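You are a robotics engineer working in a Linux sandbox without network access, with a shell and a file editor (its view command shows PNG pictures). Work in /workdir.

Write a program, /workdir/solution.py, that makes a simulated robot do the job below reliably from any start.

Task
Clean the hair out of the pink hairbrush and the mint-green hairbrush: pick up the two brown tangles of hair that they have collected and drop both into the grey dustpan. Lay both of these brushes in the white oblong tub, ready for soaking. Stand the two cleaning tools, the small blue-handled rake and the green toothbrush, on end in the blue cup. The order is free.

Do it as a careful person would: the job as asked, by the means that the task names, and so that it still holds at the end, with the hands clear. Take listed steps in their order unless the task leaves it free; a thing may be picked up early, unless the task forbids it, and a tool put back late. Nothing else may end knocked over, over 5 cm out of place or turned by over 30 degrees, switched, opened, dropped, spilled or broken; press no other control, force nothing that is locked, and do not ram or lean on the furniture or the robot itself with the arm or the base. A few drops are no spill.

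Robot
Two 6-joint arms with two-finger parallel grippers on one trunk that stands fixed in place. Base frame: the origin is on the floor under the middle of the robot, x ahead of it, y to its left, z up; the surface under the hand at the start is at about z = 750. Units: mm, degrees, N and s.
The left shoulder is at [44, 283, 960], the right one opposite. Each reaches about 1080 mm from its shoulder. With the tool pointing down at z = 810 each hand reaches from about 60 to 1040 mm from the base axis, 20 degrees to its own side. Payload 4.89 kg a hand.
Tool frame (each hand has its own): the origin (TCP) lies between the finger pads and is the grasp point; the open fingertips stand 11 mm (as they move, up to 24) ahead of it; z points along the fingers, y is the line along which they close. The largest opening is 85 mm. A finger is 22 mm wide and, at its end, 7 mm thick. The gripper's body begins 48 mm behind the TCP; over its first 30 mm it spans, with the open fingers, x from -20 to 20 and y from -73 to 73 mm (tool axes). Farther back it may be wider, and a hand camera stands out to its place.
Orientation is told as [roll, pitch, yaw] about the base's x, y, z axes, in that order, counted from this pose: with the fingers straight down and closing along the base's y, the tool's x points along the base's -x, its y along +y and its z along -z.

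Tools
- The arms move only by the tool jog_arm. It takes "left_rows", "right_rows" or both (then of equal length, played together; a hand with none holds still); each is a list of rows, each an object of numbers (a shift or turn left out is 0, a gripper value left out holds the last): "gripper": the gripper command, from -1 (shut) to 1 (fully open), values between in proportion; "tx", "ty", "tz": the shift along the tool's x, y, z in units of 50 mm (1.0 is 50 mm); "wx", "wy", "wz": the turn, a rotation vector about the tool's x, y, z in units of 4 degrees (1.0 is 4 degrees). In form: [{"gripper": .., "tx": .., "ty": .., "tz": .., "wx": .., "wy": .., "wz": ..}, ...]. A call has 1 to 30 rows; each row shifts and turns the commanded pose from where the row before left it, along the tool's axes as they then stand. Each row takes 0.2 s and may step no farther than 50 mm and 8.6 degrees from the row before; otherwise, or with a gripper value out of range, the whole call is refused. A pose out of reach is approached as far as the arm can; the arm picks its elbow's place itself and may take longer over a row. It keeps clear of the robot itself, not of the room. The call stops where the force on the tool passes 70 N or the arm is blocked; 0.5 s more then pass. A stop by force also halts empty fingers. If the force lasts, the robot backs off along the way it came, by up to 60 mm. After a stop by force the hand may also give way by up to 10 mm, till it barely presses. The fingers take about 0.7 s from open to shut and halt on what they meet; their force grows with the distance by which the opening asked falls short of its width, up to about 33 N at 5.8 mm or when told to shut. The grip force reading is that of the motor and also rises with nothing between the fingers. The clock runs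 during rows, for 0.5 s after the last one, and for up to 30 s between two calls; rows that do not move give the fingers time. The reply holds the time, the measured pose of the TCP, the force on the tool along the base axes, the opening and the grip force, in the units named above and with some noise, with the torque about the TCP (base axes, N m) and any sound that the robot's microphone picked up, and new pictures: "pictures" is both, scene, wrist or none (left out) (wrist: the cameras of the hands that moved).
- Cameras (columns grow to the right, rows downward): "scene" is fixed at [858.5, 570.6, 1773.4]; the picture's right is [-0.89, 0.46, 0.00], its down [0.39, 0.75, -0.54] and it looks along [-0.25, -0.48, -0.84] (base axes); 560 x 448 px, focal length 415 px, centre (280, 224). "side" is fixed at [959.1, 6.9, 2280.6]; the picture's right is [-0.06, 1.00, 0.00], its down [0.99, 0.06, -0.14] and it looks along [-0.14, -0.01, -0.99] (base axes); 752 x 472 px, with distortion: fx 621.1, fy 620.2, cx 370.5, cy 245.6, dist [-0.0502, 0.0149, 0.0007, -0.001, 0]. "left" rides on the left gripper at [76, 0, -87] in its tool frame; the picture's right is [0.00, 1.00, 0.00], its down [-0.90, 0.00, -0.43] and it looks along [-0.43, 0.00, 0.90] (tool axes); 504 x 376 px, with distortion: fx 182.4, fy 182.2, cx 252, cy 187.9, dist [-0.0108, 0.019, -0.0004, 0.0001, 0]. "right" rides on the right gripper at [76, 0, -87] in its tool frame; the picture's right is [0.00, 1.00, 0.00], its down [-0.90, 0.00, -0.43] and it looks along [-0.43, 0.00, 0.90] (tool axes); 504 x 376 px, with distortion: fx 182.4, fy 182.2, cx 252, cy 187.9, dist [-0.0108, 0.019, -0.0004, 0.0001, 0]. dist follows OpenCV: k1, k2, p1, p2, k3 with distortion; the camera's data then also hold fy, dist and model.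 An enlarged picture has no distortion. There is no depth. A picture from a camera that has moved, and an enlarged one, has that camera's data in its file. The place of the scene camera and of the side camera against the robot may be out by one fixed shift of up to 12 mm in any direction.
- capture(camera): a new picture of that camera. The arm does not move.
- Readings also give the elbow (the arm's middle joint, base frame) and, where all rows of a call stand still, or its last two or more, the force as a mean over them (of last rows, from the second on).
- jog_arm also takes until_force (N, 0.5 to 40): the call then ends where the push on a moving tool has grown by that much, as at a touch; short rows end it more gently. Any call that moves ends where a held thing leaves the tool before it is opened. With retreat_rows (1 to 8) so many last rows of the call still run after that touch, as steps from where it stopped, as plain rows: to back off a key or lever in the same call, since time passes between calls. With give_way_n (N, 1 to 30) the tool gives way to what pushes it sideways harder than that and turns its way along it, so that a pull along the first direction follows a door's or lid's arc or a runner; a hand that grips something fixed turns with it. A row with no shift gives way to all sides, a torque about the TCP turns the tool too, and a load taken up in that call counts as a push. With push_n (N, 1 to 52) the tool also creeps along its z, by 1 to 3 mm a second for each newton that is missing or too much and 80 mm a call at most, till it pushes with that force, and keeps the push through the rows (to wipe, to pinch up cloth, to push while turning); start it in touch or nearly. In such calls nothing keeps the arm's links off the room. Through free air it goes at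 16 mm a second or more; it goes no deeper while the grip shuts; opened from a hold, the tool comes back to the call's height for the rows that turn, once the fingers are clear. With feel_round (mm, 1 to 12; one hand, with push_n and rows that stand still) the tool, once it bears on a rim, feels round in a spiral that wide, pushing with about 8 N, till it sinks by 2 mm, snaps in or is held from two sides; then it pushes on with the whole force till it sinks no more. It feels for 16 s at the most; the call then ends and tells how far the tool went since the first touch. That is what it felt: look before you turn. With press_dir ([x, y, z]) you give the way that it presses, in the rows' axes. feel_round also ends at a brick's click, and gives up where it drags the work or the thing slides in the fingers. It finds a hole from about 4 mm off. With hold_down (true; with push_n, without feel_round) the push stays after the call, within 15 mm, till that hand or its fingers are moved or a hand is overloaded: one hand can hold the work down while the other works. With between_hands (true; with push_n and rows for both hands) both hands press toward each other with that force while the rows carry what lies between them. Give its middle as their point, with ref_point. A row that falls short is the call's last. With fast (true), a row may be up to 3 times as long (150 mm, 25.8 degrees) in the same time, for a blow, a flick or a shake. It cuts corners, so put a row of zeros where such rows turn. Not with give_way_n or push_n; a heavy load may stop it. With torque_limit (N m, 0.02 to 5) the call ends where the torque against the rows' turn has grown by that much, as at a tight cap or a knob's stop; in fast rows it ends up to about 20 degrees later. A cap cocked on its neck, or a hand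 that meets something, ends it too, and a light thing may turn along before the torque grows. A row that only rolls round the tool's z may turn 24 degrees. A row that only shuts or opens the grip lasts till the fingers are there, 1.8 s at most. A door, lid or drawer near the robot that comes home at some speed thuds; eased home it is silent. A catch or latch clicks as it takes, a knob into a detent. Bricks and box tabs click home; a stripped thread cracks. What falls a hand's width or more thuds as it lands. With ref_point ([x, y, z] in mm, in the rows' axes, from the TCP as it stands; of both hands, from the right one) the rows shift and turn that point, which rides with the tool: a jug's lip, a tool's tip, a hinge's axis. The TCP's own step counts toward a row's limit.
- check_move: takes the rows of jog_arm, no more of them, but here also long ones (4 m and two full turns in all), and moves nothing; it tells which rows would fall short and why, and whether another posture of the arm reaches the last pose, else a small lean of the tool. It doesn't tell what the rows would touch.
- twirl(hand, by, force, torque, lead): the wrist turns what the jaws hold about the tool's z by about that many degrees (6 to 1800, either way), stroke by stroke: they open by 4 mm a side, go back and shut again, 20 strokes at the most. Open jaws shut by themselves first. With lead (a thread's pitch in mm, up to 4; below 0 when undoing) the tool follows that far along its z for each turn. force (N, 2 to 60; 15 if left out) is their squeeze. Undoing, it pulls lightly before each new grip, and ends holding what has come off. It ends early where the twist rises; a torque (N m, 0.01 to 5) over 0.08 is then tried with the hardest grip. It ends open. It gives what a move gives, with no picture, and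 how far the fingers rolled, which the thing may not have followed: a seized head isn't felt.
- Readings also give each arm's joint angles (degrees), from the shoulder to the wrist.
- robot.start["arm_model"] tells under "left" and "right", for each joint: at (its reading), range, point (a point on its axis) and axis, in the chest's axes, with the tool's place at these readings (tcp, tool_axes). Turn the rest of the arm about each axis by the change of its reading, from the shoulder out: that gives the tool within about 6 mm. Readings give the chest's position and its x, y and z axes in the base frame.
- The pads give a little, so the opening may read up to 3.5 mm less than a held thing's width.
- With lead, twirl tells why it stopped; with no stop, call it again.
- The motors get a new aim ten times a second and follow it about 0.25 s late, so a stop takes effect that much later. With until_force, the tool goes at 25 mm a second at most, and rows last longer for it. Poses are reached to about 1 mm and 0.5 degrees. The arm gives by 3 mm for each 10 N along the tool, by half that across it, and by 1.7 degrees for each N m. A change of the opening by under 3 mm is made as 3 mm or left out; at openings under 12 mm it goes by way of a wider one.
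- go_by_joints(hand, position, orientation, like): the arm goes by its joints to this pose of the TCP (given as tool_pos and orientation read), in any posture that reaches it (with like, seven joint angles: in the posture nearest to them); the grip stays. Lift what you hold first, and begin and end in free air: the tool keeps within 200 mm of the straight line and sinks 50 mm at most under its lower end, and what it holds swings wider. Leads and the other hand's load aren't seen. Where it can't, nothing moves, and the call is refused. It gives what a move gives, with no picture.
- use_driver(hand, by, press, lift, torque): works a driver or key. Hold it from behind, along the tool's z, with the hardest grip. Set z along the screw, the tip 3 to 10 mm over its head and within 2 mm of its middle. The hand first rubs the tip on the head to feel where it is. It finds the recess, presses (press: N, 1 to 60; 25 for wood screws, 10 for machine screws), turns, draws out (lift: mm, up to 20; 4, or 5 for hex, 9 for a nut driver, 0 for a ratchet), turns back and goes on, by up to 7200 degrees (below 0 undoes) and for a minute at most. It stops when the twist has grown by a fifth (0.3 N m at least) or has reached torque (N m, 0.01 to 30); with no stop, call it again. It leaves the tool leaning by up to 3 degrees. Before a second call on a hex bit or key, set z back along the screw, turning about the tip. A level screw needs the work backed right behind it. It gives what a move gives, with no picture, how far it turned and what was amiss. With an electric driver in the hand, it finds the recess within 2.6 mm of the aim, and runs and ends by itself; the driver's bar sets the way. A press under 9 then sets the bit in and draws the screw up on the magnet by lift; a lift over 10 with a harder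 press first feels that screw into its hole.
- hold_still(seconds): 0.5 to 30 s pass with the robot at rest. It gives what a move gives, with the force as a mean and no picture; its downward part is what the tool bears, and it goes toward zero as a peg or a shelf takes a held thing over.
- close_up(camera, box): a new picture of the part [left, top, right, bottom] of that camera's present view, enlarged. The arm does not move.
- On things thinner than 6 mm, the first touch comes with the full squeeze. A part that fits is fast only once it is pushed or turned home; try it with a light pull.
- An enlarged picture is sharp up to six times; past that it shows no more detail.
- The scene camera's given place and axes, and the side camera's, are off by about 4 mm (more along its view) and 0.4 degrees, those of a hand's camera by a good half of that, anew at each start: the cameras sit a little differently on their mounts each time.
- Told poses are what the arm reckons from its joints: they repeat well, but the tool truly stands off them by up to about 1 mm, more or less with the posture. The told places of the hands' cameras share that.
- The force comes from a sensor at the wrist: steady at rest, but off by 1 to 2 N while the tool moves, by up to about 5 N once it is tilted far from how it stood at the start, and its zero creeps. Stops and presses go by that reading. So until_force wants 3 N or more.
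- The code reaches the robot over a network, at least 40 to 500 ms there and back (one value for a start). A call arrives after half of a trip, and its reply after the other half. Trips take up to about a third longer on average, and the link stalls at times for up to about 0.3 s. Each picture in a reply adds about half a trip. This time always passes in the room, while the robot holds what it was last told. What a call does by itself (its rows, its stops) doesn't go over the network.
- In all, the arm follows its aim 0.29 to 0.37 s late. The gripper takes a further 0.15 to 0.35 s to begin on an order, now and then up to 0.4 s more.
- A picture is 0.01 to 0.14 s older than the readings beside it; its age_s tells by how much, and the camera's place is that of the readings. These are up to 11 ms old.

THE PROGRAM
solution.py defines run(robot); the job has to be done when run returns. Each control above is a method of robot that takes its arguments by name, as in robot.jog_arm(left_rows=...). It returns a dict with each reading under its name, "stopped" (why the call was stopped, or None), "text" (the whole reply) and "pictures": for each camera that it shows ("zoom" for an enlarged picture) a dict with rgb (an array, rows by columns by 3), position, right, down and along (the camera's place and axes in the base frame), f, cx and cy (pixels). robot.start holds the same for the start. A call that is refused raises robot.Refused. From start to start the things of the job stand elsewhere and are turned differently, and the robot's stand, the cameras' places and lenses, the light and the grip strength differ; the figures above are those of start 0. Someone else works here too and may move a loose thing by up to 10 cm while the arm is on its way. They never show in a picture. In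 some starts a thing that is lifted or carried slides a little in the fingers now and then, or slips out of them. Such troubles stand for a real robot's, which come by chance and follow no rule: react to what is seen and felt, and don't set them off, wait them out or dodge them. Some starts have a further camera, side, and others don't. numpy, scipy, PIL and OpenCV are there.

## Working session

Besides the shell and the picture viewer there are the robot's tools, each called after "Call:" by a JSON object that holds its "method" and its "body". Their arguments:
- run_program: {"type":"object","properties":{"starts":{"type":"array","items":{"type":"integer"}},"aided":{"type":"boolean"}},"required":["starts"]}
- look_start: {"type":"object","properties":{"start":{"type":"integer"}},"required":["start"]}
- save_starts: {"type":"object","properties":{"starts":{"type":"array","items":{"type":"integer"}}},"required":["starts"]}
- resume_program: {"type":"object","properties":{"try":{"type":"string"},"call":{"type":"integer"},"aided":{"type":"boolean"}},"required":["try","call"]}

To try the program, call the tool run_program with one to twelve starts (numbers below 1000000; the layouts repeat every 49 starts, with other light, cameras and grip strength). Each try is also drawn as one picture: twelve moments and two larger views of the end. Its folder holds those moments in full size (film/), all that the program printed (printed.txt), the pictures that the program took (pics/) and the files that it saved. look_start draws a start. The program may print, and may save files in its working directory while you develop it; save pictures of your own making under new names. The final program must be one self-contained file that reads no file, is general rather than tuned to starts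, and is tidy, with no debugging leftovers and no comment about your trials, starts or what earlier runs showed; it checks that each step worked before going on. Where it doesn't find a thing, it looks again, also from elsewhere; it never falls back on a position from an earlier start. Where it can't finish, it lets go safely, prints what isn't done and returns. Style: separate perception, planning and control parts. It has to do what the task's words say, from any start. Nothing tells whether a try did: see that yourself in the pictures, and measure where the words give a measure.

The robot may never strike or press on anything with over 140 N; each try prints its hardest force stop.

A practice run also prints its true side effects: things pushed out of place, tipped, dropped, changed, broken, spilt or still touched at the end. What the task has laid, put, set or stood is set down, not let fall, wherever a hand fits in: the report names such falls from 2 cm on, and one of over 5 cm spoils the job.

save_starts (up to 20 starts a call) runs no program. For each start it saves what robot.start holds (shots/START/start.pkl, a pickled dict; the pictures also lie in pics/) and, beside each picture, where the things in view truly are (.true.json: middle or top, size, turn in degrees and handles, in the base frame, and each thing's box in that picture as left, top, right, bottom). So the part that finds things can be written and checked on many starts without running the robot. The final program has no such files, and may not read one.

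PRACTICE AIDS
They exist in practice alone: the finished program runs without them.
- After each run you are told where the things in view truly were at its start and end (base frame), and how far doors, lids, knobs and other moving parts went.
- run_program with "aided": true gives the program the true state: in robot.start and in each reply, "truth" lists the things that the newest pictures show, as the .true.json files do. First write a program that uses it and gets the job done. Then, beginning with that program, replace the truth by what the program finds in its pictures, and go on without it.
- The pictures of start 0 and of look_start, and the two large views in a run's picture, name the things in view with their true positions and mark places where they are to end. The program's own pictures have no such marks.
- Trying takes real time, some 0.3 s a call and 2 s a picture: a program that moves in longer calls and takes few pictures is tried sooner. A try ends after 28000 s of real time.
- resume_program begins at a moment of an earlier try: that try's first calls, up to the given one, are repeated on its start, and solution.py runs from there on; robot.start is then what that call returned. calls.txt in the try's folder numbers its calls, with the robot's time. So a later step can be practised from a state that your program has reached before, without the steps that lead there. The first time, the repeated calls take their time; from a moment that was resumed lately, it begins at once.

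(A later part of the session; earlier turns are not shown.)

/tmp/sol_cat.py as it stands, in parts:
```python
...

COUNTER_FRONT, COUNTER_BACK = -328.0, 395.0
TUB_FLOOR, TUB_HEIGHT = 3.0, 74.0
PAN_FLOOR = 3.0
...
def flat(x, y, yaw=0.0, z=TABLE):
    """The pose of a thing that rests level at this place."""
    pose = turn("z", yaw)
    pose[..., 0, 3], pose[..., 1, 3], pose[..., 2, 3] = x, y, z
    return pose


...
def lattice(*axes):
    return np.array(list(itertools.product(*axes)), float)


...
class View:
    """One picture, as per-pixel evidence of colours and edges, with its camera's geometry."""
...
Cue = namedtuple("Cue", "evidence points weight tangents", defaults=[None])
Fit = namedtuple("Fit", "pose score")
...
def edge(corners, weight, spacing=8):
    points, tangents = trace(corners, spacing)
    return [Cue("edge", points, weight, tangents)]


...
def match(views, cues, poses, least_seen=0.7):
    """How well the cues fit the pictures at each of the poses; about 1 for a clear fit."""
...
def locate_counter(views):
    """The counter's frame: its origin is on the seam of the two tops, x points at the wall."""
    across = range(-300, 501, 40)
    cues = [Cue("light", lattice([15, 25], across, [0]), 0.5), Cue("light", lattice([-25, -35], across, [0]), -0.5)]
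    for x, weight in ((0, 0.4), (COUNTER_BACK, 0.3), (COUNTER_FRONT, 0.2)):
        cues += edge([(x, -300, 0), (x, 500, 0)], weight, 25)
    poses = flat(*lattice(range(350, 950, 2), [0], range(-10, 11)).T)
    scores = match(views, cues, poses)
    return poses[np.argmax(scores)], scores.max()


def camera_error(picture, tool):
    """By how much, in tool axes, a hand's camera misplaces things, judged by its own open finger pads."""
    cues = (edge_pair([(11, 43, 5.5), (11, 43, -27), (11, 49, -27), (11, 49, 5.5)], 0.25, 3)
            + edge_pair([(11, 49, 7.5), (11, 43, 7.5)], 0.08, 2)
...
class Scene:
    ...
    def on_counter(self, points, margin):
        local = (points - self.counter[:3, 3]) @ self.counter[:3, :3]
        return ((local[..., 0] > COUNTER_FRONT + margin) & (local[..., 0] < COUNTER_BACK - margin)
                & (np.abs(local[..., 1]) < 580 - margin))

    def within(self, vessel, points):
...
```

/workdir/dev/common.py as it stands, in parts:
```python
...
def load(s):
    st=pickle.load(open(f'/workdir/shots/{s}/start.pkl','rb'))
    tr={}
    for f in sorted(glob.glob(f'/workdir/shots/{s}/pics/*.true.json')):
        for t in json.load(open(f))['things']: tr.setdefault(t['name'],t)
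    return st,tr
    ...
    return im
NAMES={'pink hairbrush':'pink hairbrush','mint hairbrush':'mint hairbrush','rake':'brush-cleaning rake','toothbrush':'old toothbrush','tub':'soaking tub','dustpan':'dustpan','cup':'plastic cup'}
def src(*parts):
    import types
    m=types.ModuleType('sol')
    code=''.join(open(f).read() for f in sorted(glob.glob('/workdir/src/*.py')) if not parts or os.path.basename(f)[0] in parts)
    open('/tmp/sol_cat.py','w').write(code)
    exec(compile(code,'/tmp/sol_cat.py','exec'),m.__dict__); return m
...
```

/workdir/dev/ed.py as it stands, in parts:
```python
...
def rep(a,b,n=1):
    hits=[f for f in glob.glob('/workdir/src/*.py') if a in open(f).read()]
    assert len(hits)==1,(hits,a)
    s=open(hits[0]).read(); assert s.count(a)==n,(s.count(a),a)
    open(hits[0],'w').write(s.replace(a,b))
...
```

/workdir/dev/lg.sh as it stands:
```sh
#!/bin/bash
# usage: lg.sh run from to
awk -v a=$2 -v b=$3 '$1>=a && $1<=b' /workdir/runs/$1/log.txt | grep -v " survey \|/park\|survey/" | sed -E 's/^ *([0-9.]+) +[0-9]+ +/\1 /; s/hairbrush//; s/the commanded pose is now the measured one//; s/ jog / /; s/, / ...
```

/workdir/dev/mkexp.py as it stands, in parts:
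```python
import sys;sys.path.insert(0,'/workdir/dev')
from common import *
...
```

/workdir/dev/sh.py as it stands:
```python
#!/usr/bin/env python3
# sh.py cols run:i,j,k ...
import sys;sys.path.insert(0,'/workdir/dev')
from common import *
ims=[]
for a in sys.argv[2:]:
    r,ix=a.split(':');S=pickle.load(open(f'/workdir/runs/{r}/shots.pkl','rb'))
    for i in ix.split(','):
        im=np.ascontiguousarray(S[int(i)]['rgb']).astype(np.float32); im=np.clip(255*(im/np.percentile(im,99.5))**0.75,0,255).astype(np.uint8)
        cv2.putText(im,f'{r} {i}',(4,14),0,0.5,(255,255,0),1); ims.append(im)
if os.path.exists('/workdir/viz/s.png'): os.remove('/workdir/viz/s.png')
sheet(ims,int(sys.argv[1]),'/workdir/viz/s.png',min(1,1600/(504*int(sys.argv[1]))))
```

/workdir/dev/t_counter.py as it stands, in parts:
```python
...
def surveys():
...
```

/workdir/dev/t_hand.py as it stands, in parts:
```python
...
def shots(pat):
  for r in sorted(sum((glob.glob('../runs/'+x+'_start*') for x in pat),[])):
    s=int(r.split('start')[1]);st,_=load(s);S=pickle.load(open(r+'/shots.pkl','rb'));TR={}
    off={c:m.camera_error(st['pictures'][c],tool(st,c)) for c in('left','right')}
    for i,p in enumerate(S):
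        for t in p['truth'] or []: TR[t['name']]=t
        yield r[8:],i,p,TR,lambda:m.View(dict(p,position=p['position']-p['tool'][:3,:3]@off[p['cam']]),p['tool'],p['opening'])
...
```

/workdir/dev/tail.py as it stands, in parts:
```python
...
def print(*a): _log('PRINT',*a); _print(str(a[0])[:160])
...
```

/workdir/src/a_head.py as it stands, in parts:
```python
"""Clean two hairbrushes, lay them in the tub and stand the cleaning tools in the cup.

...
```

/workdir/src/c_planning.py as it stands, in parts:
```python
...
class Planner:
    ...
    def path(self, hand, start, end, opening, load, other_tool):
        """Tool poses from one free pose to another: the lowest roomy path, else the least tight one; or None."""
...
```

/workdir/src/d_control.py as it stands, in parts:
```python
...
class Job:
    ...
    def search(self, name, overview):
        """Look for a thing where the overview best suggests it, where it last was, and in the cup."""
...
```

View /workdir/viz/s.png

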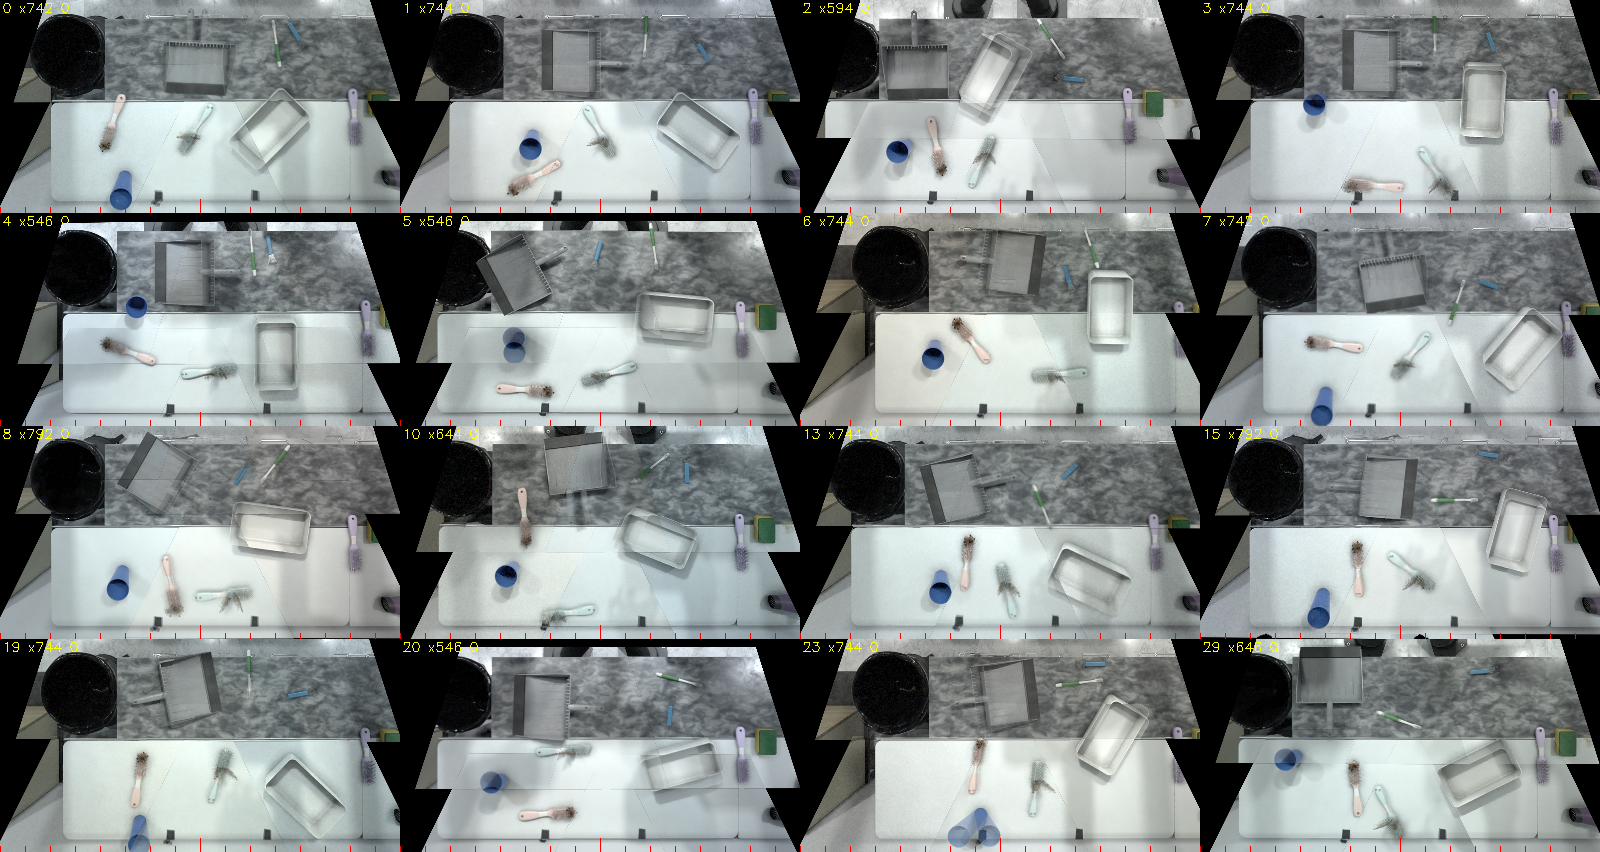

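```bash
cd /workdir/dev && cat ed.py; cat > /tmp/e1.py <<'EOF'
import sys; sys.path.insert(0,'/workdir/dev')
from ed import *
rep('a','''COUNTER_FRONT, COUNTER_BACK = -328.0, 395.0
''','''# The counter is a dark top before a longer white one; its frame is where the dark one's right end meets the seam.
COUNTER_FRONT, COUNTER_BACK, COUNTER_RIGHT, COUNTER_LEFT = -328.0, 395.0, -215.0, 940.0
''')
rep('b','''    """The counter's frame: its origin is on the seam of the two tops, x points at the wall."""
''','''    """The best fit of the counter's frame: first of its long edges, then of its right ends."""
''')
rep('b','''    scores = match(views, cues, poses)
    return poses[np.argmax(scores)], scores.max()
''','''    scores = match(views, cues, poses)
    ends = (edge([(COUNTER_FRONT, 0, 0), (0, 0, 0)], 1, 15)
            + edge([(20, COUNTER_RIGHT, 0), (COUNTER_BACK - 30, COUNTER_RIGHT, 0)], 1, 15)
            + [Cue("light", lattice(range(40, 300, 30), [COUNTER_RIGHT + 12 * side], [0]), side) for side in (1, -1)])
    poses = poses[np.argmax(scores)] @ flat(*lattice([0], range(-600, -100, 2), [0], [0]).T)
    return Fit(poses[np.argmax(match(views, ends, poses))], scores.max())
''')
rep('b','''        local = (points - self.counter[:3, 3]) @ self.counter[:3, :3]
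        return ((local[..., 0] > COUNTER_FRONT + margin) & (local[..., 0] < COUNTER_BACK - margin)
                & (np.abs(local[..., 1]) < 580 - margin))
''','''        x, y, _ = np.moveaxis((points - self.counter[:3, 3]) @ self.counter[:3, :3], -1, 0)
        from_right = np.maximum(y, np.minimum(x, y - COUNTER_RIGHT))
        return np.min([x - COUNTER_FRONT, COUNTER_BACK - x, from_right, COUNTER_LEFT - y], axis=0) > margin
''')
EOF
python3 /tmp/e1.py; cat > /tmp/t.py <<'EOF'
import sys; sys.path.insert(0,'/workdir/dev')
from common import *
m=src('a','b'); M=m.match; L=[]
def mm(*a,**k): r=M(*a,**k); L.append(r); return r
m.match=mm
for s,S in pickle.load(open('/tmp/surveys.pkl','rb')):
    c,sc=m.locate_counter([m.View(p,p['tool'],p['opening']) for p in S]); r=L[-1]; i=r.argmax(); o=r.copy(); o[max(0,i-15):i+15]=0
    print(s,c[:2,3],round(sc,2),r.max().round(2),o.max().round(2),2*(o.argmax()-i))
EOF
python3 /tmp/t.py
```

```text
import glob
def rep(a,b,n=1):
    hits=[f for f in glob.glob('/workdir/src/*.py') if a in open(f).read()]
    assert len(hits)==1,(hits,a)
    s=open(hits[0]).read(); assert s.count(a)==n,(s.count(a),a)
    open(hits[0],'w').write(s.replace(a,b))
def between(a,z,b):
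    hits=[f for f in glob.glob('/workdir/src/*.py') if a in open(f).read()]
    assert len(hits)==1,(hits,a)
    s=open(hits[0]).read(); assert s.count(a)==1,a
    i=s.index(a); j=s.index(z,i+len(a)) if z else len(s)
    open(hits[0],'w').write(s[:i]+b+s[j:])
0 [742.   0.] 0.77 0.77 0.76 42
1 [744.   0.] 0.75 0.75 0.75 42
2 [594.   0.] 0.86 0.86 0.84 42
3 [744.   0.] 0.7 0.7 0.69 42
4 [546.   0.] 0.94 0.94 0.91 42
5 [546.   0.] 0.8 0.8 0.76 -42
6 [744.   0.] 0.68 0.68 0.67 42
7 [742.   0.] 0.83 0.83 0.82 44
8 [792.   0.] 0.73 0.73 0.71 -42
10 [644.   0.] 0.7 0.7 0.69 42
13 [744.   0.] 0.83 0.83 0.82 -42
15 [792.   0.] 0.86 0.86 0.85 42
19 [744.   0.] 0.8 0.8 0.79 42
20 [546.   0.] 0.93 0.93 0.89 -42
23 [744.   0.] 0.64 0.64 0.61 -42
29 [646.   0.] 0.92 0.92 0.91 -42Traceback (most recent call last):
  File "/tmp/e1.py", line 3, in <module>
    rep('a','''COUNTER_FRONT, COUNTER_BACK = -328.0, 395.0
    ~~~^^^^^^^^^^^^^^^^^^^^^^^^^^^^^^^^^^^^^^^^^^^^^^^^^^^
    ''','''# The counter is a dark top before a longer white one; its frame is where the dark one's right end meets the seam.
    ^^^^^^^^^^^^^^^^^^^^^^^^^^^^^^^^^^^^^^^^^^^^^^^^^^^^^^^^^^^^^^^^^^^^^^^^^^^^^^^^^^^^^^^^^^^^^^^^^^^^^^^^^^^^^^^^^^^^^^^^^
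    COUNTER_FRONT, COUNTER_BACK, COUNTER_RIGHT, COUNTER_LEFT = -328.0, 395.0, -215.0, 940.0
    ^^^^^^^^^^^^^^^^^^^^^^^^^^^^^^^^^^^^^^^^^^^^^^^^^^^^^^^^^^^^^^^^^^^^^^^^^^^^^^^^^^^^^^^
    ''')
    ^^^^
  File "/workdir/dev/ed.py", line 4, in rep
    assert len(hits)==1,(hits,a)
           ^^^^^^^^^^^^
AssertionError: (['/workdir/src/d_control.py', '/workdir/src/b_perception.py', '/workdir/src/a_head.py', '/workdir/src/c_planning.py'], 'a')
```

```bash
cd /workdir/dev && for s in 0 1 3 4 5 8 10 13 15 19 23 29; do echo == $s; awk '/tangles/{t=$0} /pinch\/feel/{print t; print; getline; print; n=4} /PRINT hair/{print}' ../runs/016_start$s/log.txt | sed -E 's/^ *([0-9.]+) +[0-9]+ +/\1 /; s/hairbrush//g; s/, / /g; s/the commanded.*//' | cut -c1-170; done
```

```text
== 0
41.6 tangles [([874 -36 794] 'mint ')] true [[908 -377 781] [874 -37 794]]
43.1 #20 jog r 9 pinch/feel [872.3 -36.2 800.5] [0 -10 -2] w 54.0 F [0.4 -0.1 0.2] 
45.9 #21 jog r 1 pinch [872.6 -35.4 804.0] [0 -10 -2] w 1.2 F [-1.9 1.0 6.0] 
91.3 tangles [([908 -375 780] 'pink ')] true [[908 -377 781] [599 4 759]]
92.8 #45 jog r 9 pinch/feel [910.0 -376.1 801.6] [0 0 -18] w 54.4 F [-0.3 -0.2 0.0] 
95.7 #46 jog r 1 pinch [909.8 -376.6 802.5] [0 0 -18] w 1.2 F [-0.5 -1.1 3.1] 
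== 1
45.0 tangles [([894 4 794] 'mint ')] true [[1080 -340 781] [895 6 793]]
46.8 #25 jog l 9 pinch/feel [889.8 4.5 800.1] [0 -15 -1] w 54.4 F [0.4 0.1 0.8] 
49.4 #26 jog l 1 pinch [889.4 4.6 803.8] [0 -15 -1] w 0.4 F [0.7 1.4 6.1] 
117.2 tangles [([988 -250 780] 'pink ')] true [[989 -250 781] [656 -120 759]]
118.7 #61 jog r 9 pinch/feel [986.5 -249.1 801.0] [0 -10 -17] w 54.0 F [0.8 -0.1 0.3] 
121.4 #62 jog r 1 pinch [986.8 -250.2 803.2] [0 -10 -17] w 1.3 F [0.1 -2.3 4.8] 
== 3
93.1 tangles [([930 115 794] 'mint ')] true [[1070 -189 781] [930 117 793]]
96.8 #38 jog l 9 pinch/feel [928.1 114.2 801.7] [0 -10 5] w 53.9 F [0.7 -0.4 0.3] 
100.4 #39 jog l 1 pinch [928.3 114.6 804.0] [0 -10 5] w 0.9 F [0.5 0.5 4.8] 
190.8 tangles [([1069 -223 756] None)] true [[1070 -223 755] [644 -114 759]]
193.4 #76 jog r 9 pinch/feel [1064.1 -224.5 776.3] [0 -30 15] w 53.9 F [-0.6 -0.8 -1.0] 
197.0 #77 jog r 1 pinch [1063.2 -224.2 777.0] [0 -30 15] w 0.0 F [-0.4 -0.4 0.3] 
== 4
40.7 tangles [([775 65 794] 'mint ')] true [[663 -370 781] [774 68 794]]
42.2 #20 jog l 9 pinch/feel [775.8 68.1 801.6] [0 0 82] w 54.4 F [0.2 0.0 1.0] 
44.9 #21 jog l 1 pinch [775.9 67.2 802.4] [0 0 82] w 1.3 F [0.5 1.3 3.1] 
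85.8 tangles [([667 -365 780] 'pink ')] true [[663 -371 781] [349 -50 759]]
87.2 #44 jog r 9 pinch/feel [665.4 -367.4 802.0] [0 0 -112] w 54.4 F [-0.1 0.2 0.4] 
89.9 #45 jog r 1 pinch [665.5 -367.4 802.4] [1 0 -112] w 1.3 F [0.5 -0.3 2.2] 
== 5
38.6 tangles [([785 7 794] 'mint ')] true [[851 -209 781] [787 3 794]]
41.2 #20 jog r 9 pinch/feel [785.8 2.6 801.4] [0 5 -72] w 54.2 F [-0.2 0.7 0.3] 
44.0 #21 jog r 1 pinch [785.9 2.8 802.7] [0 5 -72] w 1.0 F [0.4 -0.2 2.4] 
84.1 tangles [([852 -210 780] 'pink ')] true [[852 -208 781] [427 -297 759]]
85.7 #44 jog l 9 pinch/feel [848.6 -199.4 800.9] [-12 20 86] w 54.2 F [0.5 -0.1 0.8] 
88.4 #45 jog l 1 pinch [848.3 -199.2 801.2] [-12 20 86] w 1.0 F [-0.3 -0.3 1.4] 
== 8
72.8 tangles [([997 -96 780] 'pink ')] true [[1014 -94 755] [1062 121 794]]
75.5 #31 jog r 9 pinch/feel [991.3 -96.9 800.3] [0 -20 11] w 54.1 F [0.4 -1.5 -0.3] 
79.1 #32 jog r 1 pinch [991.0 -96.8 800.3] [0 -20 11] w 16.3 F [1.2 -1.1 -0.3] 
83.2 PRINT hair tangle: the fingers met more than hair
208.3 tangles [([930 116 794] 'mint ')] true [[1014 -94 755] [928 120 794]]
210.9 #88 jog l 9 pinch/feel [927.1 115.8 801.2] [-6 5 95] w 54.4 F [0.8 -1.3 -0.2] 
214.6 #89 jog l 1 pinch [926.8 116.0 802.5] [-6 5 95] w 1.3 F [1.3 -1.5 1.5] 
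258.3 tangles [([1016 -95 756] None)] true [[1014 -94 755] [556 -125 759]]
261.6 #107 jog r 9 pinch/feel [1015.7 -94.5 777.3] [0 -30 15] w 54.1 F [0.3 -2.2 0.4] 
265.3 #108 jog r 1 pinch [1015.7 -94.6 777.2] [0 -30 15] w 0.6 F [0.4 -2.4 0.1] 
== 10
40.6 tangles [([984 -159 794] 'mint ')] true [[694 -296 781] [984 -162 794]]
42.5 #20 jog r 9 pinch/feel [978.3 -159.7 800.1] [0 -20 6] w 54.1 F [-0.4 -1.0 0.7] 
45.6 #21 jog r 1 pinch [978.5 -160.1 802.9] [0 -20 6] w 1.2 F [-1.0 -2.9 4.1] 
93.9 tangles [([693 -295 780] 'pink ')] true [[694 -296 781] [423 -56 759]]
96.5 #45 jog r 9 pinch/feel [695.0 -294.1 801.2] [0 0 6] w 54.4 F [-0.5 0.0 0.8] 
99.4 #46 jog r 1 pinch [695.0 -294.2 802.0] [0 0 6] w 1.2 F [-1.3 -0.4 3.1] 
== 13
62.0 tangles [([854 9 794] 'mint ') ([798 -126 780] 'pink ')] true [[794 -132 781] [850 8 793]]
63.8 #30 jog r 9 pinch/feel [850.0 9.5 801.1] [0 5 177] w 54.1 F [0.3 0.1 0.1] 
66.6 #31 jog r 1 pinch [850.2 9.2 802.9] [0 5 177] w 0.7 F [0.5 -0.2 2.6] 
111.2 tangles [([797 -134 780] 'pink ')] true [[794 -132 781] [616 -148 759]]
112.9 #54 jog l 9 pinch/feel [787.9 -133.5 801.8] [0 16 177] w 54.4 F [0.3 0.5 -1.2] 
115.7 #55 jog l 1 pinch [788.1 -133.1 801.9] [0 15 177] w 1.4 F [-1.6 0.7 1.0] 
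120.6 PRINT hair tangle: it stayed behind
230.3 tangles [([754 -94 756] None) ([623 -148 760] 'dustpan')] true [[756 -94 756] [616 -148 759]]
232.0 #112 jog l 9 pinch/feel [754.0 -93.7 774.4] [0 0 0] w 54.4 F [0.0 0.0 -0.9] 
234.8 #113 jog l 1 pinch [754.0 -93.8 774.3] [0 0 0] w 0.7 F [0.0 0.3 -0.9] 
== 15
38.9 tangles [([989 64 794] 'mint ')] true [[865 -175 781] [991 64 794]]
40.7 #20 jog l 9 pinch/feel [984.0 66.1 799.8] [0 -20 -22] w 54.4 F [-0.2 0.3 0.2] 
43.6 #21 jog l 1 pinch [984.1 68.1 803.9] [1 -20 -22] w 0.4 F [0.7 2.4 5.1] 
93.7 tangles [([869 -173 780] 'pink ')] true [[865 -175 781] [688 -77 759]]
95.6 #45 jog l 9 pinch/feel [857.8 -169.5 801.4] [12 20 -176] w 54.4 F [-0.2 -0.1 -0.3] 
98.5 #46 jog l 1 pinch [857.3 -169.2 801.2] [12 20 -176] w 0.8 F [0.1 0.6 0.4] 
104.1 PRINT hair tangle: it stayed behind
177.9 tangles [([840 -124 756] None)] true [[839 -125 755] [688 -77 759]]
179.6 #82 jog r 9 pinch/feel [840.9 -123.8 775.4] [0 0 75] w 54.4 F [0.3 0.1 0.7] 
182.5 #83 jog r 1 pinch [840.9 -123.8 775.5] [0 0 75] w 0.8 F [0.5 0.1 0.7] 
201.6 PRINT hair tangle: not both are seen in the dustpan
304.0 PRINT hair tangle: not both are seen in the dustpan
447.8 PRINT hair tangle: not both are seen in the dustpan
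544.1 PRINT hair tangle: not both are seen in the dustpan
666.2 PRINT hair tangle: not both are seen in the dustpan
719.1 PRINT hair tangle: not both are seen in the dustpan
== 19
43.7 tangles [([863 88 794] 'mint ')] true [[808 -234 781] [858 87 794]]
46.4 #20 jog r 9 pinch/feel [857.3 86.4 799.8] [0 -20 13] w 54.2 F [0.1 0.0 0.2] 
49.3 #21 jog r 1 pinch [857.8 86.6 804.2] [0 -20 13] w 0.9 F [-0.4 -0.4 7.6] 
53.1 PRINT hair tangle: it stayed behind
127.7 tangles [([776 -249 756] None)] true [[776 -251 755] [830 43 755]]
130.0 #66 jog l 9 pinch/feel [763.4 -248.9 777.3] [0 -30 0] w 54.2 F [-1.4 -0.2 1.9] 
132.8 #67 jog l 1 pinch [763.8 -249.2 777.0] [0 -30 0] w 0.0 F [-1.8 0.4 1.5] 
137.1 PRINT hair tangle: it stayed behind
196.7 tangles [([833 41 756] None)] true [[780 -254 755] [830 43 755]]
199.2 #104 jog l 9 pinch/feel [832.4 40.6 773.7] [0 0 -105] w 54.2 F [0.4 0.0 -0.1] 
202.1 #105 jog l 1 pinch [832.4 40.6 774.8] [0 0 -105] w 0.9 F [0.3 -0.2 1.9] 
230.0 tangles [([782 -253 756] None)] true [[780 -254 755] [574 -67 762]]
232.5 #121 jog r 9 pinch/feel [781.9 -253.1 775.3] [0 0 45] w 54.2 F [-0.3 0.1 -0.1] 
235.4 #122 jog r 1 pinch [781.8 -253.2 775.2] [0 0 45] w 1.2 F [-0.6 0.1 0.1] 
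== 23
41.3 tangles [([730 -71 780] 'pink ')] true [[719 -72 755] [906 150 794]]
42.9 #22 jog l 9 pinch/feel [727.7 -70.5 801.5] [0 0 170] w 54.3 F [0.4 -0.2 0.8] 
45.7 #23 jog l 1 pinch [727.5 -70.5 801.7] [0 0 170] w 0.0 F [0.1 -0.2 0.7] 
49.5 PRINT hair tangle: it stayed behind
185.7 tangles [([796 90 794] 'mint ')] true [[719 -72 755] [794 88 794]]
188.1 #91 jog l 9 pinch/feel [797.5 89.7 800.8] [0 0 177] w 54.3 F [0.0 -0.1 0.4] 
190.9 #92 jog l 1 pinch [797.5 89.4 802.7] [0 0 177] w 0.9 F [-0.6 0.1 3.8] 
221.0 tangles [([719 -72 756] None)] true [[719 -72 755] [523 10 759]]
222.6 #109 jog l 9 pinch/feel [719.4 -72.6 775.1] [0 0 -15] w 54.3 F [-0.5 0.1 1.0] 
225.4 #110 jog l 1 pinch [719.4 -72.7 775.3] [0 0 -15] w 1.1 F [-0.5 -0.1 0.6] 
== 29
42.1 tangles [([963 -36 794] 'mint ')] true [[746 -191 781] [964 -38 794]]
43.8 #20 jog l 9 pinch/feel [951.9 -33.2 801.4] [12 20 -170] w 54.3 F [-0.1 -0.5 0.4] 
46.7 #21 jog l 1 pinch [951.5 -33.1 801.5] [12 20 -170] w 0.0 F [-0.6 -0.7 0.5] 
50.7 PRINT hair tangle: it stayed behind
97.7 tangles [([967 -54 794] 'mint ')] true [[746 -191 781] [967 -53 794]]
100.0 #56 jog r 9 pinch/feel [957.7 -56.3 798.9] [0 -20 18] w 54.1 F [0.7 -0.1 0.1] 
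102.8 #57 jog r 1 pinch [958.0 -56.4 799.8] [0 -20 18] w 25.2 F [0.5 0.2 2.9] 
106.5 PRINT hair tangle: the fingers met more than hair
154.0 tangles [([965 -51 794] 'mint ')] true [[746 -191 781] [966 -50 793]]
156.3 #93 jog r 9 pinch/feel [963.1 -52.2 800.1] [0 -20 19] w 54.3 F [0.9 0.3 0.7] 
159.2 #94 jog r 1 pinch [962.9 -52.0 801.2] [0 -20 19] w 25.2 F [0.3 0.1 2.9] 
162.0 PRINT hair tangle: the fingers met more than hair
206.9 tangles [([967 -55 794] 'mint ')] true [[746 -191 781] [967 -54 793]]
209.1 #128 jog r 9 pinch/feel [961.1 -57.4 798.7] [0 -20 18] w 54.1 F [0.9 0.1 0.7] 
211.9 #129 jog r 1 pinch [960.4 -57.0 802.6] [0 -20 18] w 17.7 F [-2.5 0.4 7.0] 
215.5 PRINT hair tangle: the fingers met more than hair
286.1 tangles [([720 -197 780] 'pink ')] true [[713 -199 755] [990 12 755]]
287.8 #173 jog l 9 pinch/feel [716.0 -196.8 800.2] [0 15 -177] w 54.1 F [0.7 -0.2 0.3] 
290.7 #174 jog l 1 pinch [715.7 -197.1 800.4] [0 15 -177] w 0.0 F [0.6 -0.8 0.3] 
294.7 PRINT hair tangle: it stayed behind
353.8 tangles [([989 12 756] None)] true [[713 -199 755] [990 12 755]]
356.4 #211 jog l 9 pinch/feel [984.5 15.8 777.3] [0 -30 -45] w 54.3 F [0.2 -0.9 0.2] 
359.3 #212 jog l 1 pinch [984.5 15.9 777.2] [0 -30 -45] w 0.8 F [0.2 -0.8 0.2] 
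388.5 tangles [([715 -199 756] None)] true [[713 -199 755] [393 -236 759]]
390.1 #228 jog r 9 pinch/feel [714.8 -199.1 775.0] [0 0 15] w 54.1 F [0.7 0.4 0.4] 
393.0 #229 jog r 1 pinch [714.8 -199.1 775.0] [0 0 15] w 1.3 F [0.6 0.2 0.2] 
```

```bash
cd /workdir/dev && sed -i "s/rep('[ab]',/rep(/" /tmp/e1.py && python3 /tmp/e1.py && python3 /tmp/t.py; a=""; for s in 13 15 19 29; do a="$a 016_start$s:$(grep -B3 'stayed behind' ../runs/016_start$s/log.txt | grep shot | awk '{print $NF}' | paste -sd,)"; done; echo $a; python3 sh.py 3 $a
```

```text
0 [ 742. -382.] 0.77 2.13 0.46 242
1 [ 744. -388.] 0.75 2.22 0.56 198
2 [ 594. -486.] 0.86 2.14 0.64 34
3 [ 744. -384.] 0.7 2.3 0.53 152
4 [ 546. -334.] 0.94 2.42 0.51 196
5 [ 546. -436.] 0.8 1.77 0.25 36
6 [ 744. -286.] 0.68 2.48 0.32 -158
7 [ 742. -334.] 0.83 2.57 0.32 -98
8 [ 792. -382.] 0.73 2.0 0.26 90
10 [ 644. -432.] 0.7 2.67 0.27 136
13 [ 744. -382.] 0.83 2.12 0.22 88
15 [ 792. -388.] 0.86 2.09 0.26 -100
19 [ 744. -334.] 0.8 2.49 0.29 -108
20 [ 546. -436.] 0.93 2.47 0.68 132
23 [ 744. -286.] 0.64 2.52 0.38 -164
29 [ 646. -432.] 0.92 2.55 0.43 34
016_start13:19 016_start15:16 016_start19:8,30 016_start29:8,85
```

View /workdir/viz/s.png

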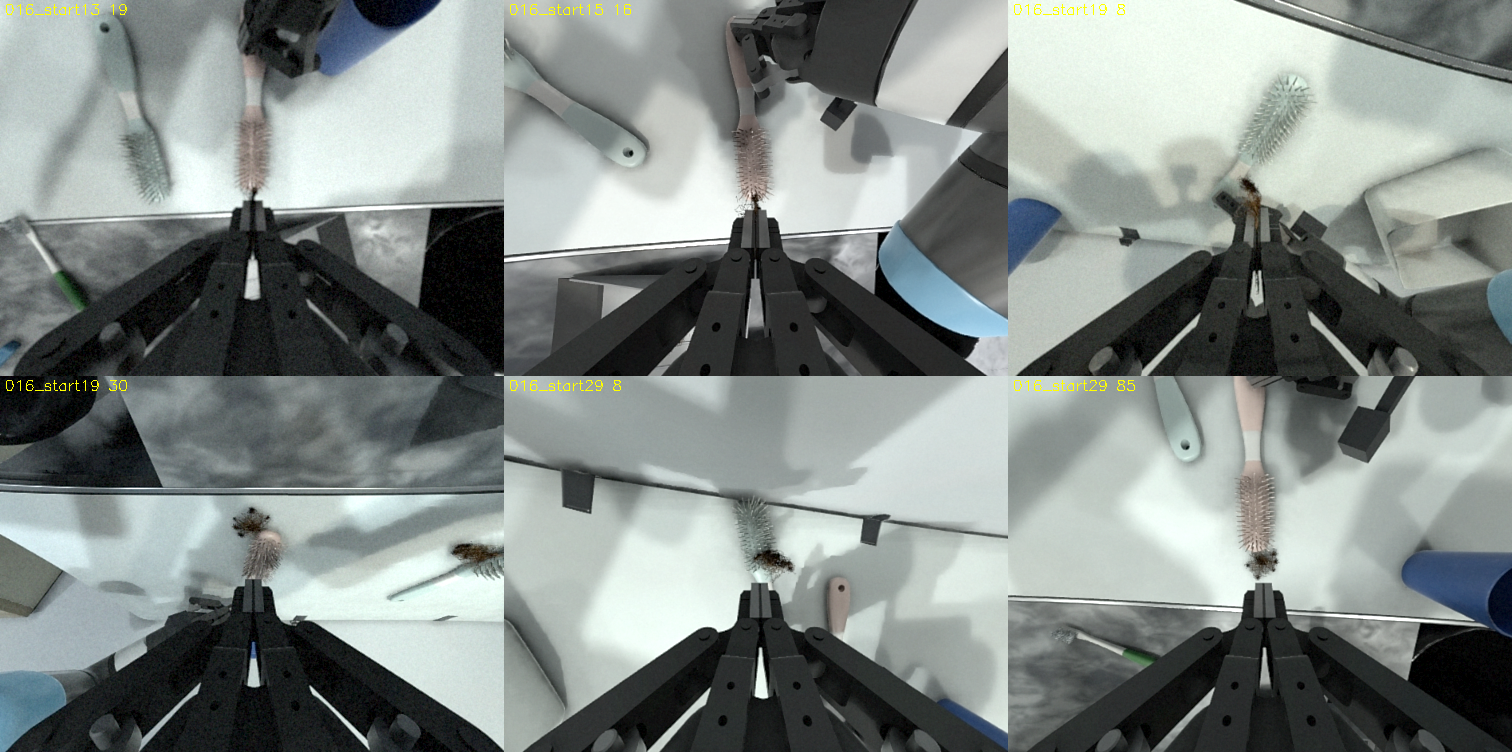

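```bash
cd /workdir/dev && ./lg.sh 016_start23 7 42 150 | grep -v "capture\|locate \(tub\|dust\|cup\|rake\|tooth\)"; echo; ./lg.sh 016_start19 100 128 150| grep -v capture; echo;  ./lg.sh 016_start29 255 287 150| grep -v capture; echo; ./lg.sh 016_start29 15 51 150| grep -v capture
```

```text
7.9 locate mint  [939. 138. 750.] 174 score 0.71 err -2.4 1.8 1.0
7.9 locate pink  [848. -97. 750.] 171 score 0.84 err -1.8 2.0 0.0
7.9 tangles [([759 -85 780] 'pink ') ([908 151 794] 'mint hairbrush') ([739 -571 756] None)] true [[755 -81 781] [906 150 794]]
23.4 #10 r 9 press_on [928.5 -170.2 877.8] [40 0 2] w 85.1 F [-1.4 -0.3 2.4] 
26.8 locate pink  [847. -92. 750.] 170 score 0.90 err -0.4 -2.8 -0.9
26.8 #12 r 5 press_on/hover [926.6 -130.0 800.8] [40 0 3] w 0.0 F [-1.5 -0.6 3.2] 
30.2 #14 r 6 press_on/feel [926.6 -120.0 784.9] [40 0 3] w 0.0 F [-1.3 -0.7 3.5] stopped in row 6 (right hand): the force on the tool changed by as mu
33.0 #15 r 3 press_on [926.7 -120.2 784.8] [40 0 3] w 0.0 F [-1.6 -1.3 6.9] 
34.3 #16 l 24 pinch [756.2 -77.9 895.7] [0 0 170] w 85.1 F [0.2 -0.3 0.6] 
40.0 TRUTH round hair tangle ([719.0 -72.0 755.0] None None)
40.0 tangles [([733 -71 780] 'pink ')] true [[719 -72 755] [906 150 794]]
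40.0 #18 l 1 pinch [730.6 -70.6 896.4] [0 0 170] w 85.1 F [-0.2 -0.5 0.4] 
41.3 tangles [([730 -71 780] 'pink ')] true [[719 -72 755] [906 150 794]]
41.3 #20 l 3 pinch/hover [728.5 -70.5 841.8] [0 0 170] w 54.3 F [-0.1 -0.1 0.5] 

104.2 tangles [([833 43 756] None)] true [[808 -234 781] [830 43 755]]
109.4 #54 r 16 press_on [967.1 -342.6 860.5] [55 0 -8] w 84.9 F [1.0 1.9 -2.3] 
113.4 locate pink  [ 900. -247.  750.] 170 score 0.86 err -0.9 -1.2 -0.2
113.4 #56 r 5 press_on/hover [974.6 -294.9 793.9] [55 0 -9] w 0.0 F [1.1 1.5 -1.8] 
116.1 #58 r 6 press_on/feel [975.9 -279.8 781.1] [55 0 -9] w 0.0 F [1.4 2.1 0.6] stopped in row 6 (right hand): the force on the tool changed by as mu
119.0 #59 r 3 press_on [976.4 -280.3 780.9] [55 0 -9] w 0.0 F [-0.8 3.1 5.8] 
120.3 #60 l 22 pinch [790.5 -224.4 891.1] [0 -20 -25] w 85.2 F [-0.9 0.4 0.7] 
125.7 TRUTH round hair tangle ([776.0 -251.0 755.0] None None)
125.7 tangles [([779 -250 756] None)] true [[776 -251 755] [830 43 755]]
125.7 #62 l 4 pinch [748.1 -250.8 869.5] [0 -30 0] w 85.2 F [-1.6 -0.1 2.1] 
127.7 tangles [([776 -249 756] None)] true [[776 -251 755] [830 43 755]]
127.7 #64 l 3 pinch/hover [764.5 -249.0 817.3] [0 -30 0] w 54.2 F [-1.6 0.0 1.1] 

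262.6 tangles [([988 12 756] None)] true [[746 -191 781] [990 12 755]]
268.0 #161 r 16 press_on [915.5 -258.1 859.9] [55 0 -3] w 85.3 F [0.4 -0.6 -0.2] 
272.1 locate pink  [ 839. -178.  750.] -177 score 0.81 err -1.4 -3.2 -1.6
272.1 #163 r 5 press_on/hover [916.9 -205.3 794.2] [55 0 -3] w 0.0 F [0.2 -1.3 -0.3] 
274.8 #165 r 6 press_on/feel [918.7 -191.2 781.2] [55 0 -3] w 0.0 F [0.6 0.0 3.1] stopped in row 6 (right hand): the force on the tool changed by as m
277.6 #166 r 3 press_on [918.6 -191.8 781.3] [55 0 -3] w 0.0 F [1.8 -0.1 6.1] 
279.0 #167 l 24 pinch [733.8 -190.5 894.5] [0 15 -177] w 85.3 F [-0.2 -0.9 0.0] 
284.8 TRUTH round hair tangle ([713.0 -199.0 755.0] None None)
284.8 tangles [([723 -197 780] 'pink ')] true [[713 -199 755] [990 12 755]]
284.8 #169 l 1 pinch [710.8 -197.7 894.8] [0 15 -177] w 85.3 F [1.1 -0.2 -0.1] 
286.1 tangles [([720 -197 780] 'pink ')] true [[713 -199 755] [990 12 755]]
286.1 #171 l 3 pinch/hover [715.0 -197.6 841.2] [0 15 -177] w 54.1 F [0.2 -0.3 0.2] 

26.1 #10 r 12 press_on [827.1 -131.4 877.5] [40 0 -32] w 85.3 F [0.7 -0.3 0.4] 
29.3 locate mint  [935. -47. 750.] 25 score 0.79 err 2.5 -1.3 -1.0
29.3 #12 r 5 press_on/hover [850.1 -99.8 800.9] [40 0 -32] w 0.0 F [0.5 -0.4 0.6] 
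32.2 #14 r 6 press_on/feel [856.6 -90.7 784.4] [40 0 -32] w 0.0 F [0.5 0.1 1.3] stopped in row 6 (right hand): the force on the tool changed by as muc
35.1 #15 r 3 press_on [855.9 -91.2 784.2] [40 0 -32] w 0.0 F [-0.5 0.1 6.2] 
36.5 #16 l 23 pinch [940.0 -23.9 892.4] [12 20 -170] w 85.3 F [-0.1 -0.3 0.3] 
42.1 tangles [([963 -36 794] 'mint ')] true [[746 -191 781] [964 -38 794]]
42.1 #18 l 3 pinch/hover [952.2 -25.1 841.5] [12 20 -170] w 54.3 F [0.0 -0.3 0.1] 
43.8 #20 l 9 pinch/feel [951.9 -33.2 801.4] [12 20 -170] w 54.3 F [-0.1 -0.5 0.4] 
46.7 #21 l 1 pinch [951.5 -33.1 801.5] [12 20 -170] w 0.0 F [-0.6 -0.7 0.5] 
48.5 #22 l 7 pinch/withdraw [937.9 -20.5 892.8] [12 20 -170] w 0.0 F [0.0 -1.1 -0.4] 
50.7 TRUTH long hair tangle ([969.0 -53.0 793.0] None None)
50.7 TRUTH mint  ([936.0 -57.0 764.0] 19.0 0)
50.7 PRINT hair tangle: it stayed behind
50.7 #24 r 8 let_go_safely/stop_holding [829.2 -132.9 874.6] [40 0 -32] w 0.0 F [0.5 -0.3 -0.2] 
```

```bash
cd /workdir/dev && cat > /tmp/t.py <<'EOF'
import sys; sys.path.insert(0,'/workdir/dev')
from common import *
import re
for r in sorted(glob.glob('/workdir/runs/%s_start*'%sys.argv[1])):
    S=pickle.load(open(r+'/shots.pkl','rb')); print(r[-8:]); last=None
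    L={int(m.group(1)):l for l in open(r+'/log.txt') if (m:=re.search(r'#(\d+) jog',l))}
    for i,p in enumerate(S):
        if 'press_on' in p['tag'] or 'pinch' in p['tag']:
            T={t['name']:t for t in p['truth']}
            if 'round hair tangle' in T and 'pink hairbrush' in T:
                b=T['pink hairbrush'];a=np.radians(b['yaw']);d=np.subtract(T['round hair tangle']['centre'],b['centre'])
                s='%s %s %s rel %.0f %.0f %.0f'%(b['centre'],b['yaw'],b['tilt'],d[0]*np.cos(a)+d[1]*np.sin(a),-d[0]*np.sin(a)+d[1]*np.cos(a),d[2])
                if s!=last and np.hypot(*d[:2])<200 and d[2]<40: print('  ',i,p['tag'],s,'|',re.sub(r'.*#','',L.get(p['call']-2,''))[:75].strip())
                last=s
EOF
python3 /tmp/t.py 016; python3 sh.py 3 016_start23:4,5,6 016_start29:4,5,6
```

```text
6_start0
   4 press_on/home_in [820.0, -348.0, 764.0] -19.0 0 rel 93 1 17 | 9 jog r 12 press_on/home_in/park [399.5, -639.6, 1169.8] [0, 0, 0] w 85.2 F
6_start1
   4 press_on/home_in [1037.0, -258.0, 764.0] -63.0 0 rel 93 1 17 | 9 jog l 11 press_on/home_in/park [399.6, 639.7, 1169.9] [0, 0, 0] w 85.3 F
   17 press_on/home_in [946.0, -167.0, 764.0] -63.0 0 rel 93 1 17 | 50 jog r 17 press_on/home_in/park [400.0, -638.3, 1171.8] [0, 0, 0] w 84.8
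   19 pinch/home_in [946.0, -168.0, 764.0] -64.0 1 rel 93 3 17 | 56 jog l 3 press_on [909.7, -94.6, 789.5] [0, -30, -34] w 0.0 F [-0.3, 0.0,
   20 pinch/home_in [946.0, -168.0, 764.0] -64.0 0 rel 93 3 17 | 
_start10
   4 press_on/home_in [602.0, -306.0, 764.0] 5.0 0 rel 93 2 17 | 9 jog r 12 press_on/home_in/park [398.3, -637.8, 1169.1] [0, 0, 0] w 85.2 F
   14 pinch/home_in [602.0, -306.0, 764.0] 6.0 0 rel 93 0 17 | 40 jog l 3 press_on [519.0, -313.2, 787.0] [20, 0, -108] w 0.0 F [2.7, -0.5
_start13
   4 draw_nearer/press_on/home_in [886.0, -138.0, 764.0] 175.0 0 rel 92 2 17 | 9 jog r 12 draw_nearer/press_on/home_in/park [400.1, -641.1, 1167.0] [0, 0,
   17 pinch/home_in [887.0, -138.0, 764.0] 175.0 0 rel 93 2 17 | 49 jog r 3 press_on [946.1, -140.8, 790.2] [7, 19, -70] w 0.0 F [-1.0, 0.8,
   48 pinch/home_in [887.0, -139.0, 764.0] 176.0 0 rel 134 -36 -8 | 107 jog r 12 pinch/home_in/park [398.6, -639.0, 1171.6] [0, 0, 0] w 85.3 F
_start15
   4 press_on/home_in [957.0, -168.0, 764.0] -177.0 0 rel 92 2 17 | 9 jog l 11 press_on/home_in/park [398.9, 639.7, 1168.0] [0, 0, 0] w 85.3 F
   33 pinch/home_in [958.0, -172.0, 764.0] -175.0 0 rel 114 -57 -9 | 
_start19
   4 press_on/home_in [899.0, -248.0, 764.0] 170.0 0 rel 92 2 17 | 9 jog r 12 press_on/home_in/park [403.1, -640.0, 1167.7] [0, 0, 0] w 85.2 F
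   27 pinch/home_in [900.0, -247.0, 765.0] 171.0 4 rel 122 23 -10 | 59 jog r 3 press_on [976.4, -280.3, 780.9] [55, 0, -9] w 0.0 F [-0.8, 3.1,
   30 pinch [900.0, -247.0, 765.0] 171.0 4 rel 116 24 -10 | 67 jog l 1 pinch [763.8, -249.2, 777.0] [0, -30, 0] w 0.0 F [-1.8, 0.4, 1.5
   47 pinch/home_in [900.0, -247.0, 764.0] 170.0 0 rel 117 28 -9 | 99 jog r 12 pinch/home_in/park [399.1, -636.5, 1170.6] [0, 0, 0] w 85.2 F [
_start23
   4 press_on/home_in [846.0, -95.0, 764.0] 171.0 0 rel 92 0 17 | 9 jog l 11 press_on/home_in/park [400.0, 639.9, 1169.7] [0, 0, 0] w 85.1 F
   6 pinch/home_in [846.0, -93.0, 764.0] 171.0 2 rel 129 -1 -9 | 15 jog r 3 press_on [926.7, -120.2, 784.8] [40, 0, 3] w 0.0 F [-1.6, -1.3,
   7 pinch/home_in [846.0, -93.0, 764.0] 171.0 4 rel 129 -1 -9 | 
   32 draw_nearer/press_on/home_in [846.0, -93.0, 764.0] 170.0 0 rel 129 1 -9 | 
_start29
   4 press_on/home_in [838.0, -181.0, 764.0] -175.0 0 rel 93 2 17 | 9 jog l 11 press_on/home_in/park [399.1, 639.0, 1168.0] [0, 0, 0] w 85.3 F
   82 pinch/home_in [839.0, -180.0, 765.0] -174.0 4 rel 127 6 -10 | 166 jog r 3 press_on [918.6, -191.8, 781.3] [55, 0, -3] w 0.0 F [1.8, -0.1,
   102 pinch/home_in [838.0, -181.0, 764.0] -175.0 0 rel 126 7 -9 | 206 jog r 13 pinch/home_in/park [402.4, -640.3, 1172.3] [0, 0, 0] w 85.3 F
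6_start3
   4 draw_nearer/press_on/home_in [1077.0, -97.0, 764.0] -96.0 0 rel 92 3 17 | 9 jog r 12 draw_nearer/press_on/home_in/park [399.4, -639.7, 1169.6] [0, 0,
   21 press_on/home_in [955.0, -99.0, 764.0] -97.0 0 rel 109 129 -9 | 63 jog r 17 press_on/home_in/park [398.0, -638.4, 1170.5] [0, 0, 0] w 84.7
6_start4
   4 press_on/home_in [696.0, -284.0, 764.0] -112.0 0 rel 92 2 17 | 9 jog l 11 press_on/home_in/park [400.8, 641.1, 1168.4] [0, 0, 0] w 85.1 F
   14 pinch/home_in [696.0, -284.0, 764.0] -112.0 0 rel 93 2 17 | 39 jog l 3 press_on [726.7, -205.2, 786.5] [-25, 0, 7] w 0.0 F [0.1, 1.7, 6
6_start5
   4 press_on/home_in [848.0, -301.0, 764.0] 87.0 0 rel 92 2 17 | 9 jog r 12 press_on/home_in/park [400.1, -639.6, 1168.0] [0, 0, 0] w 85.0 F
   14 pinch/home_in [849.0, -301.0, 764.0] 87.0 0 rel 93 2 17 | 39 jog r 3 press_on [844.2, -384.0, 787.4] [20, 0, -11] w 0.0 F [-2.7, 0.5,
6_start8
   4 draw_nearer/press_on/home_in [1016.0, -118.0, 764.0] 12.0 0 rel 92 2 17 | 9 jog l 11 draw_nearer/press_on/home_in/park [399.0, 638.7, 1171.2] [0, 0,
   7 press_on/home_in [888.0, -118.0, 764.0] 12.0 0 rel 92 1 17 | 20 jog r 16 press_on/home_in/park [400.9, -639.6, 1172.4] [0, 0, 0] w 84.8
   9 pinch/home_in [888.0, -119.0, 764.0] 12.0 0 rel 128 -2 -9 | 26 jog l 3 press_on [795.1, -127.6, 781.6] [-50, 0, 57] w 0.0 F [1.8, 1.3,
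   27 draw_nearer/press_on/home_in [887.0, -119.0, 764.0] 12.0 0 rel 129 -2 -9 | 64 jog r 17 draw_nearer/press_on/home_in/park [399.3, -637.8, 1171.6] [0, 0
```

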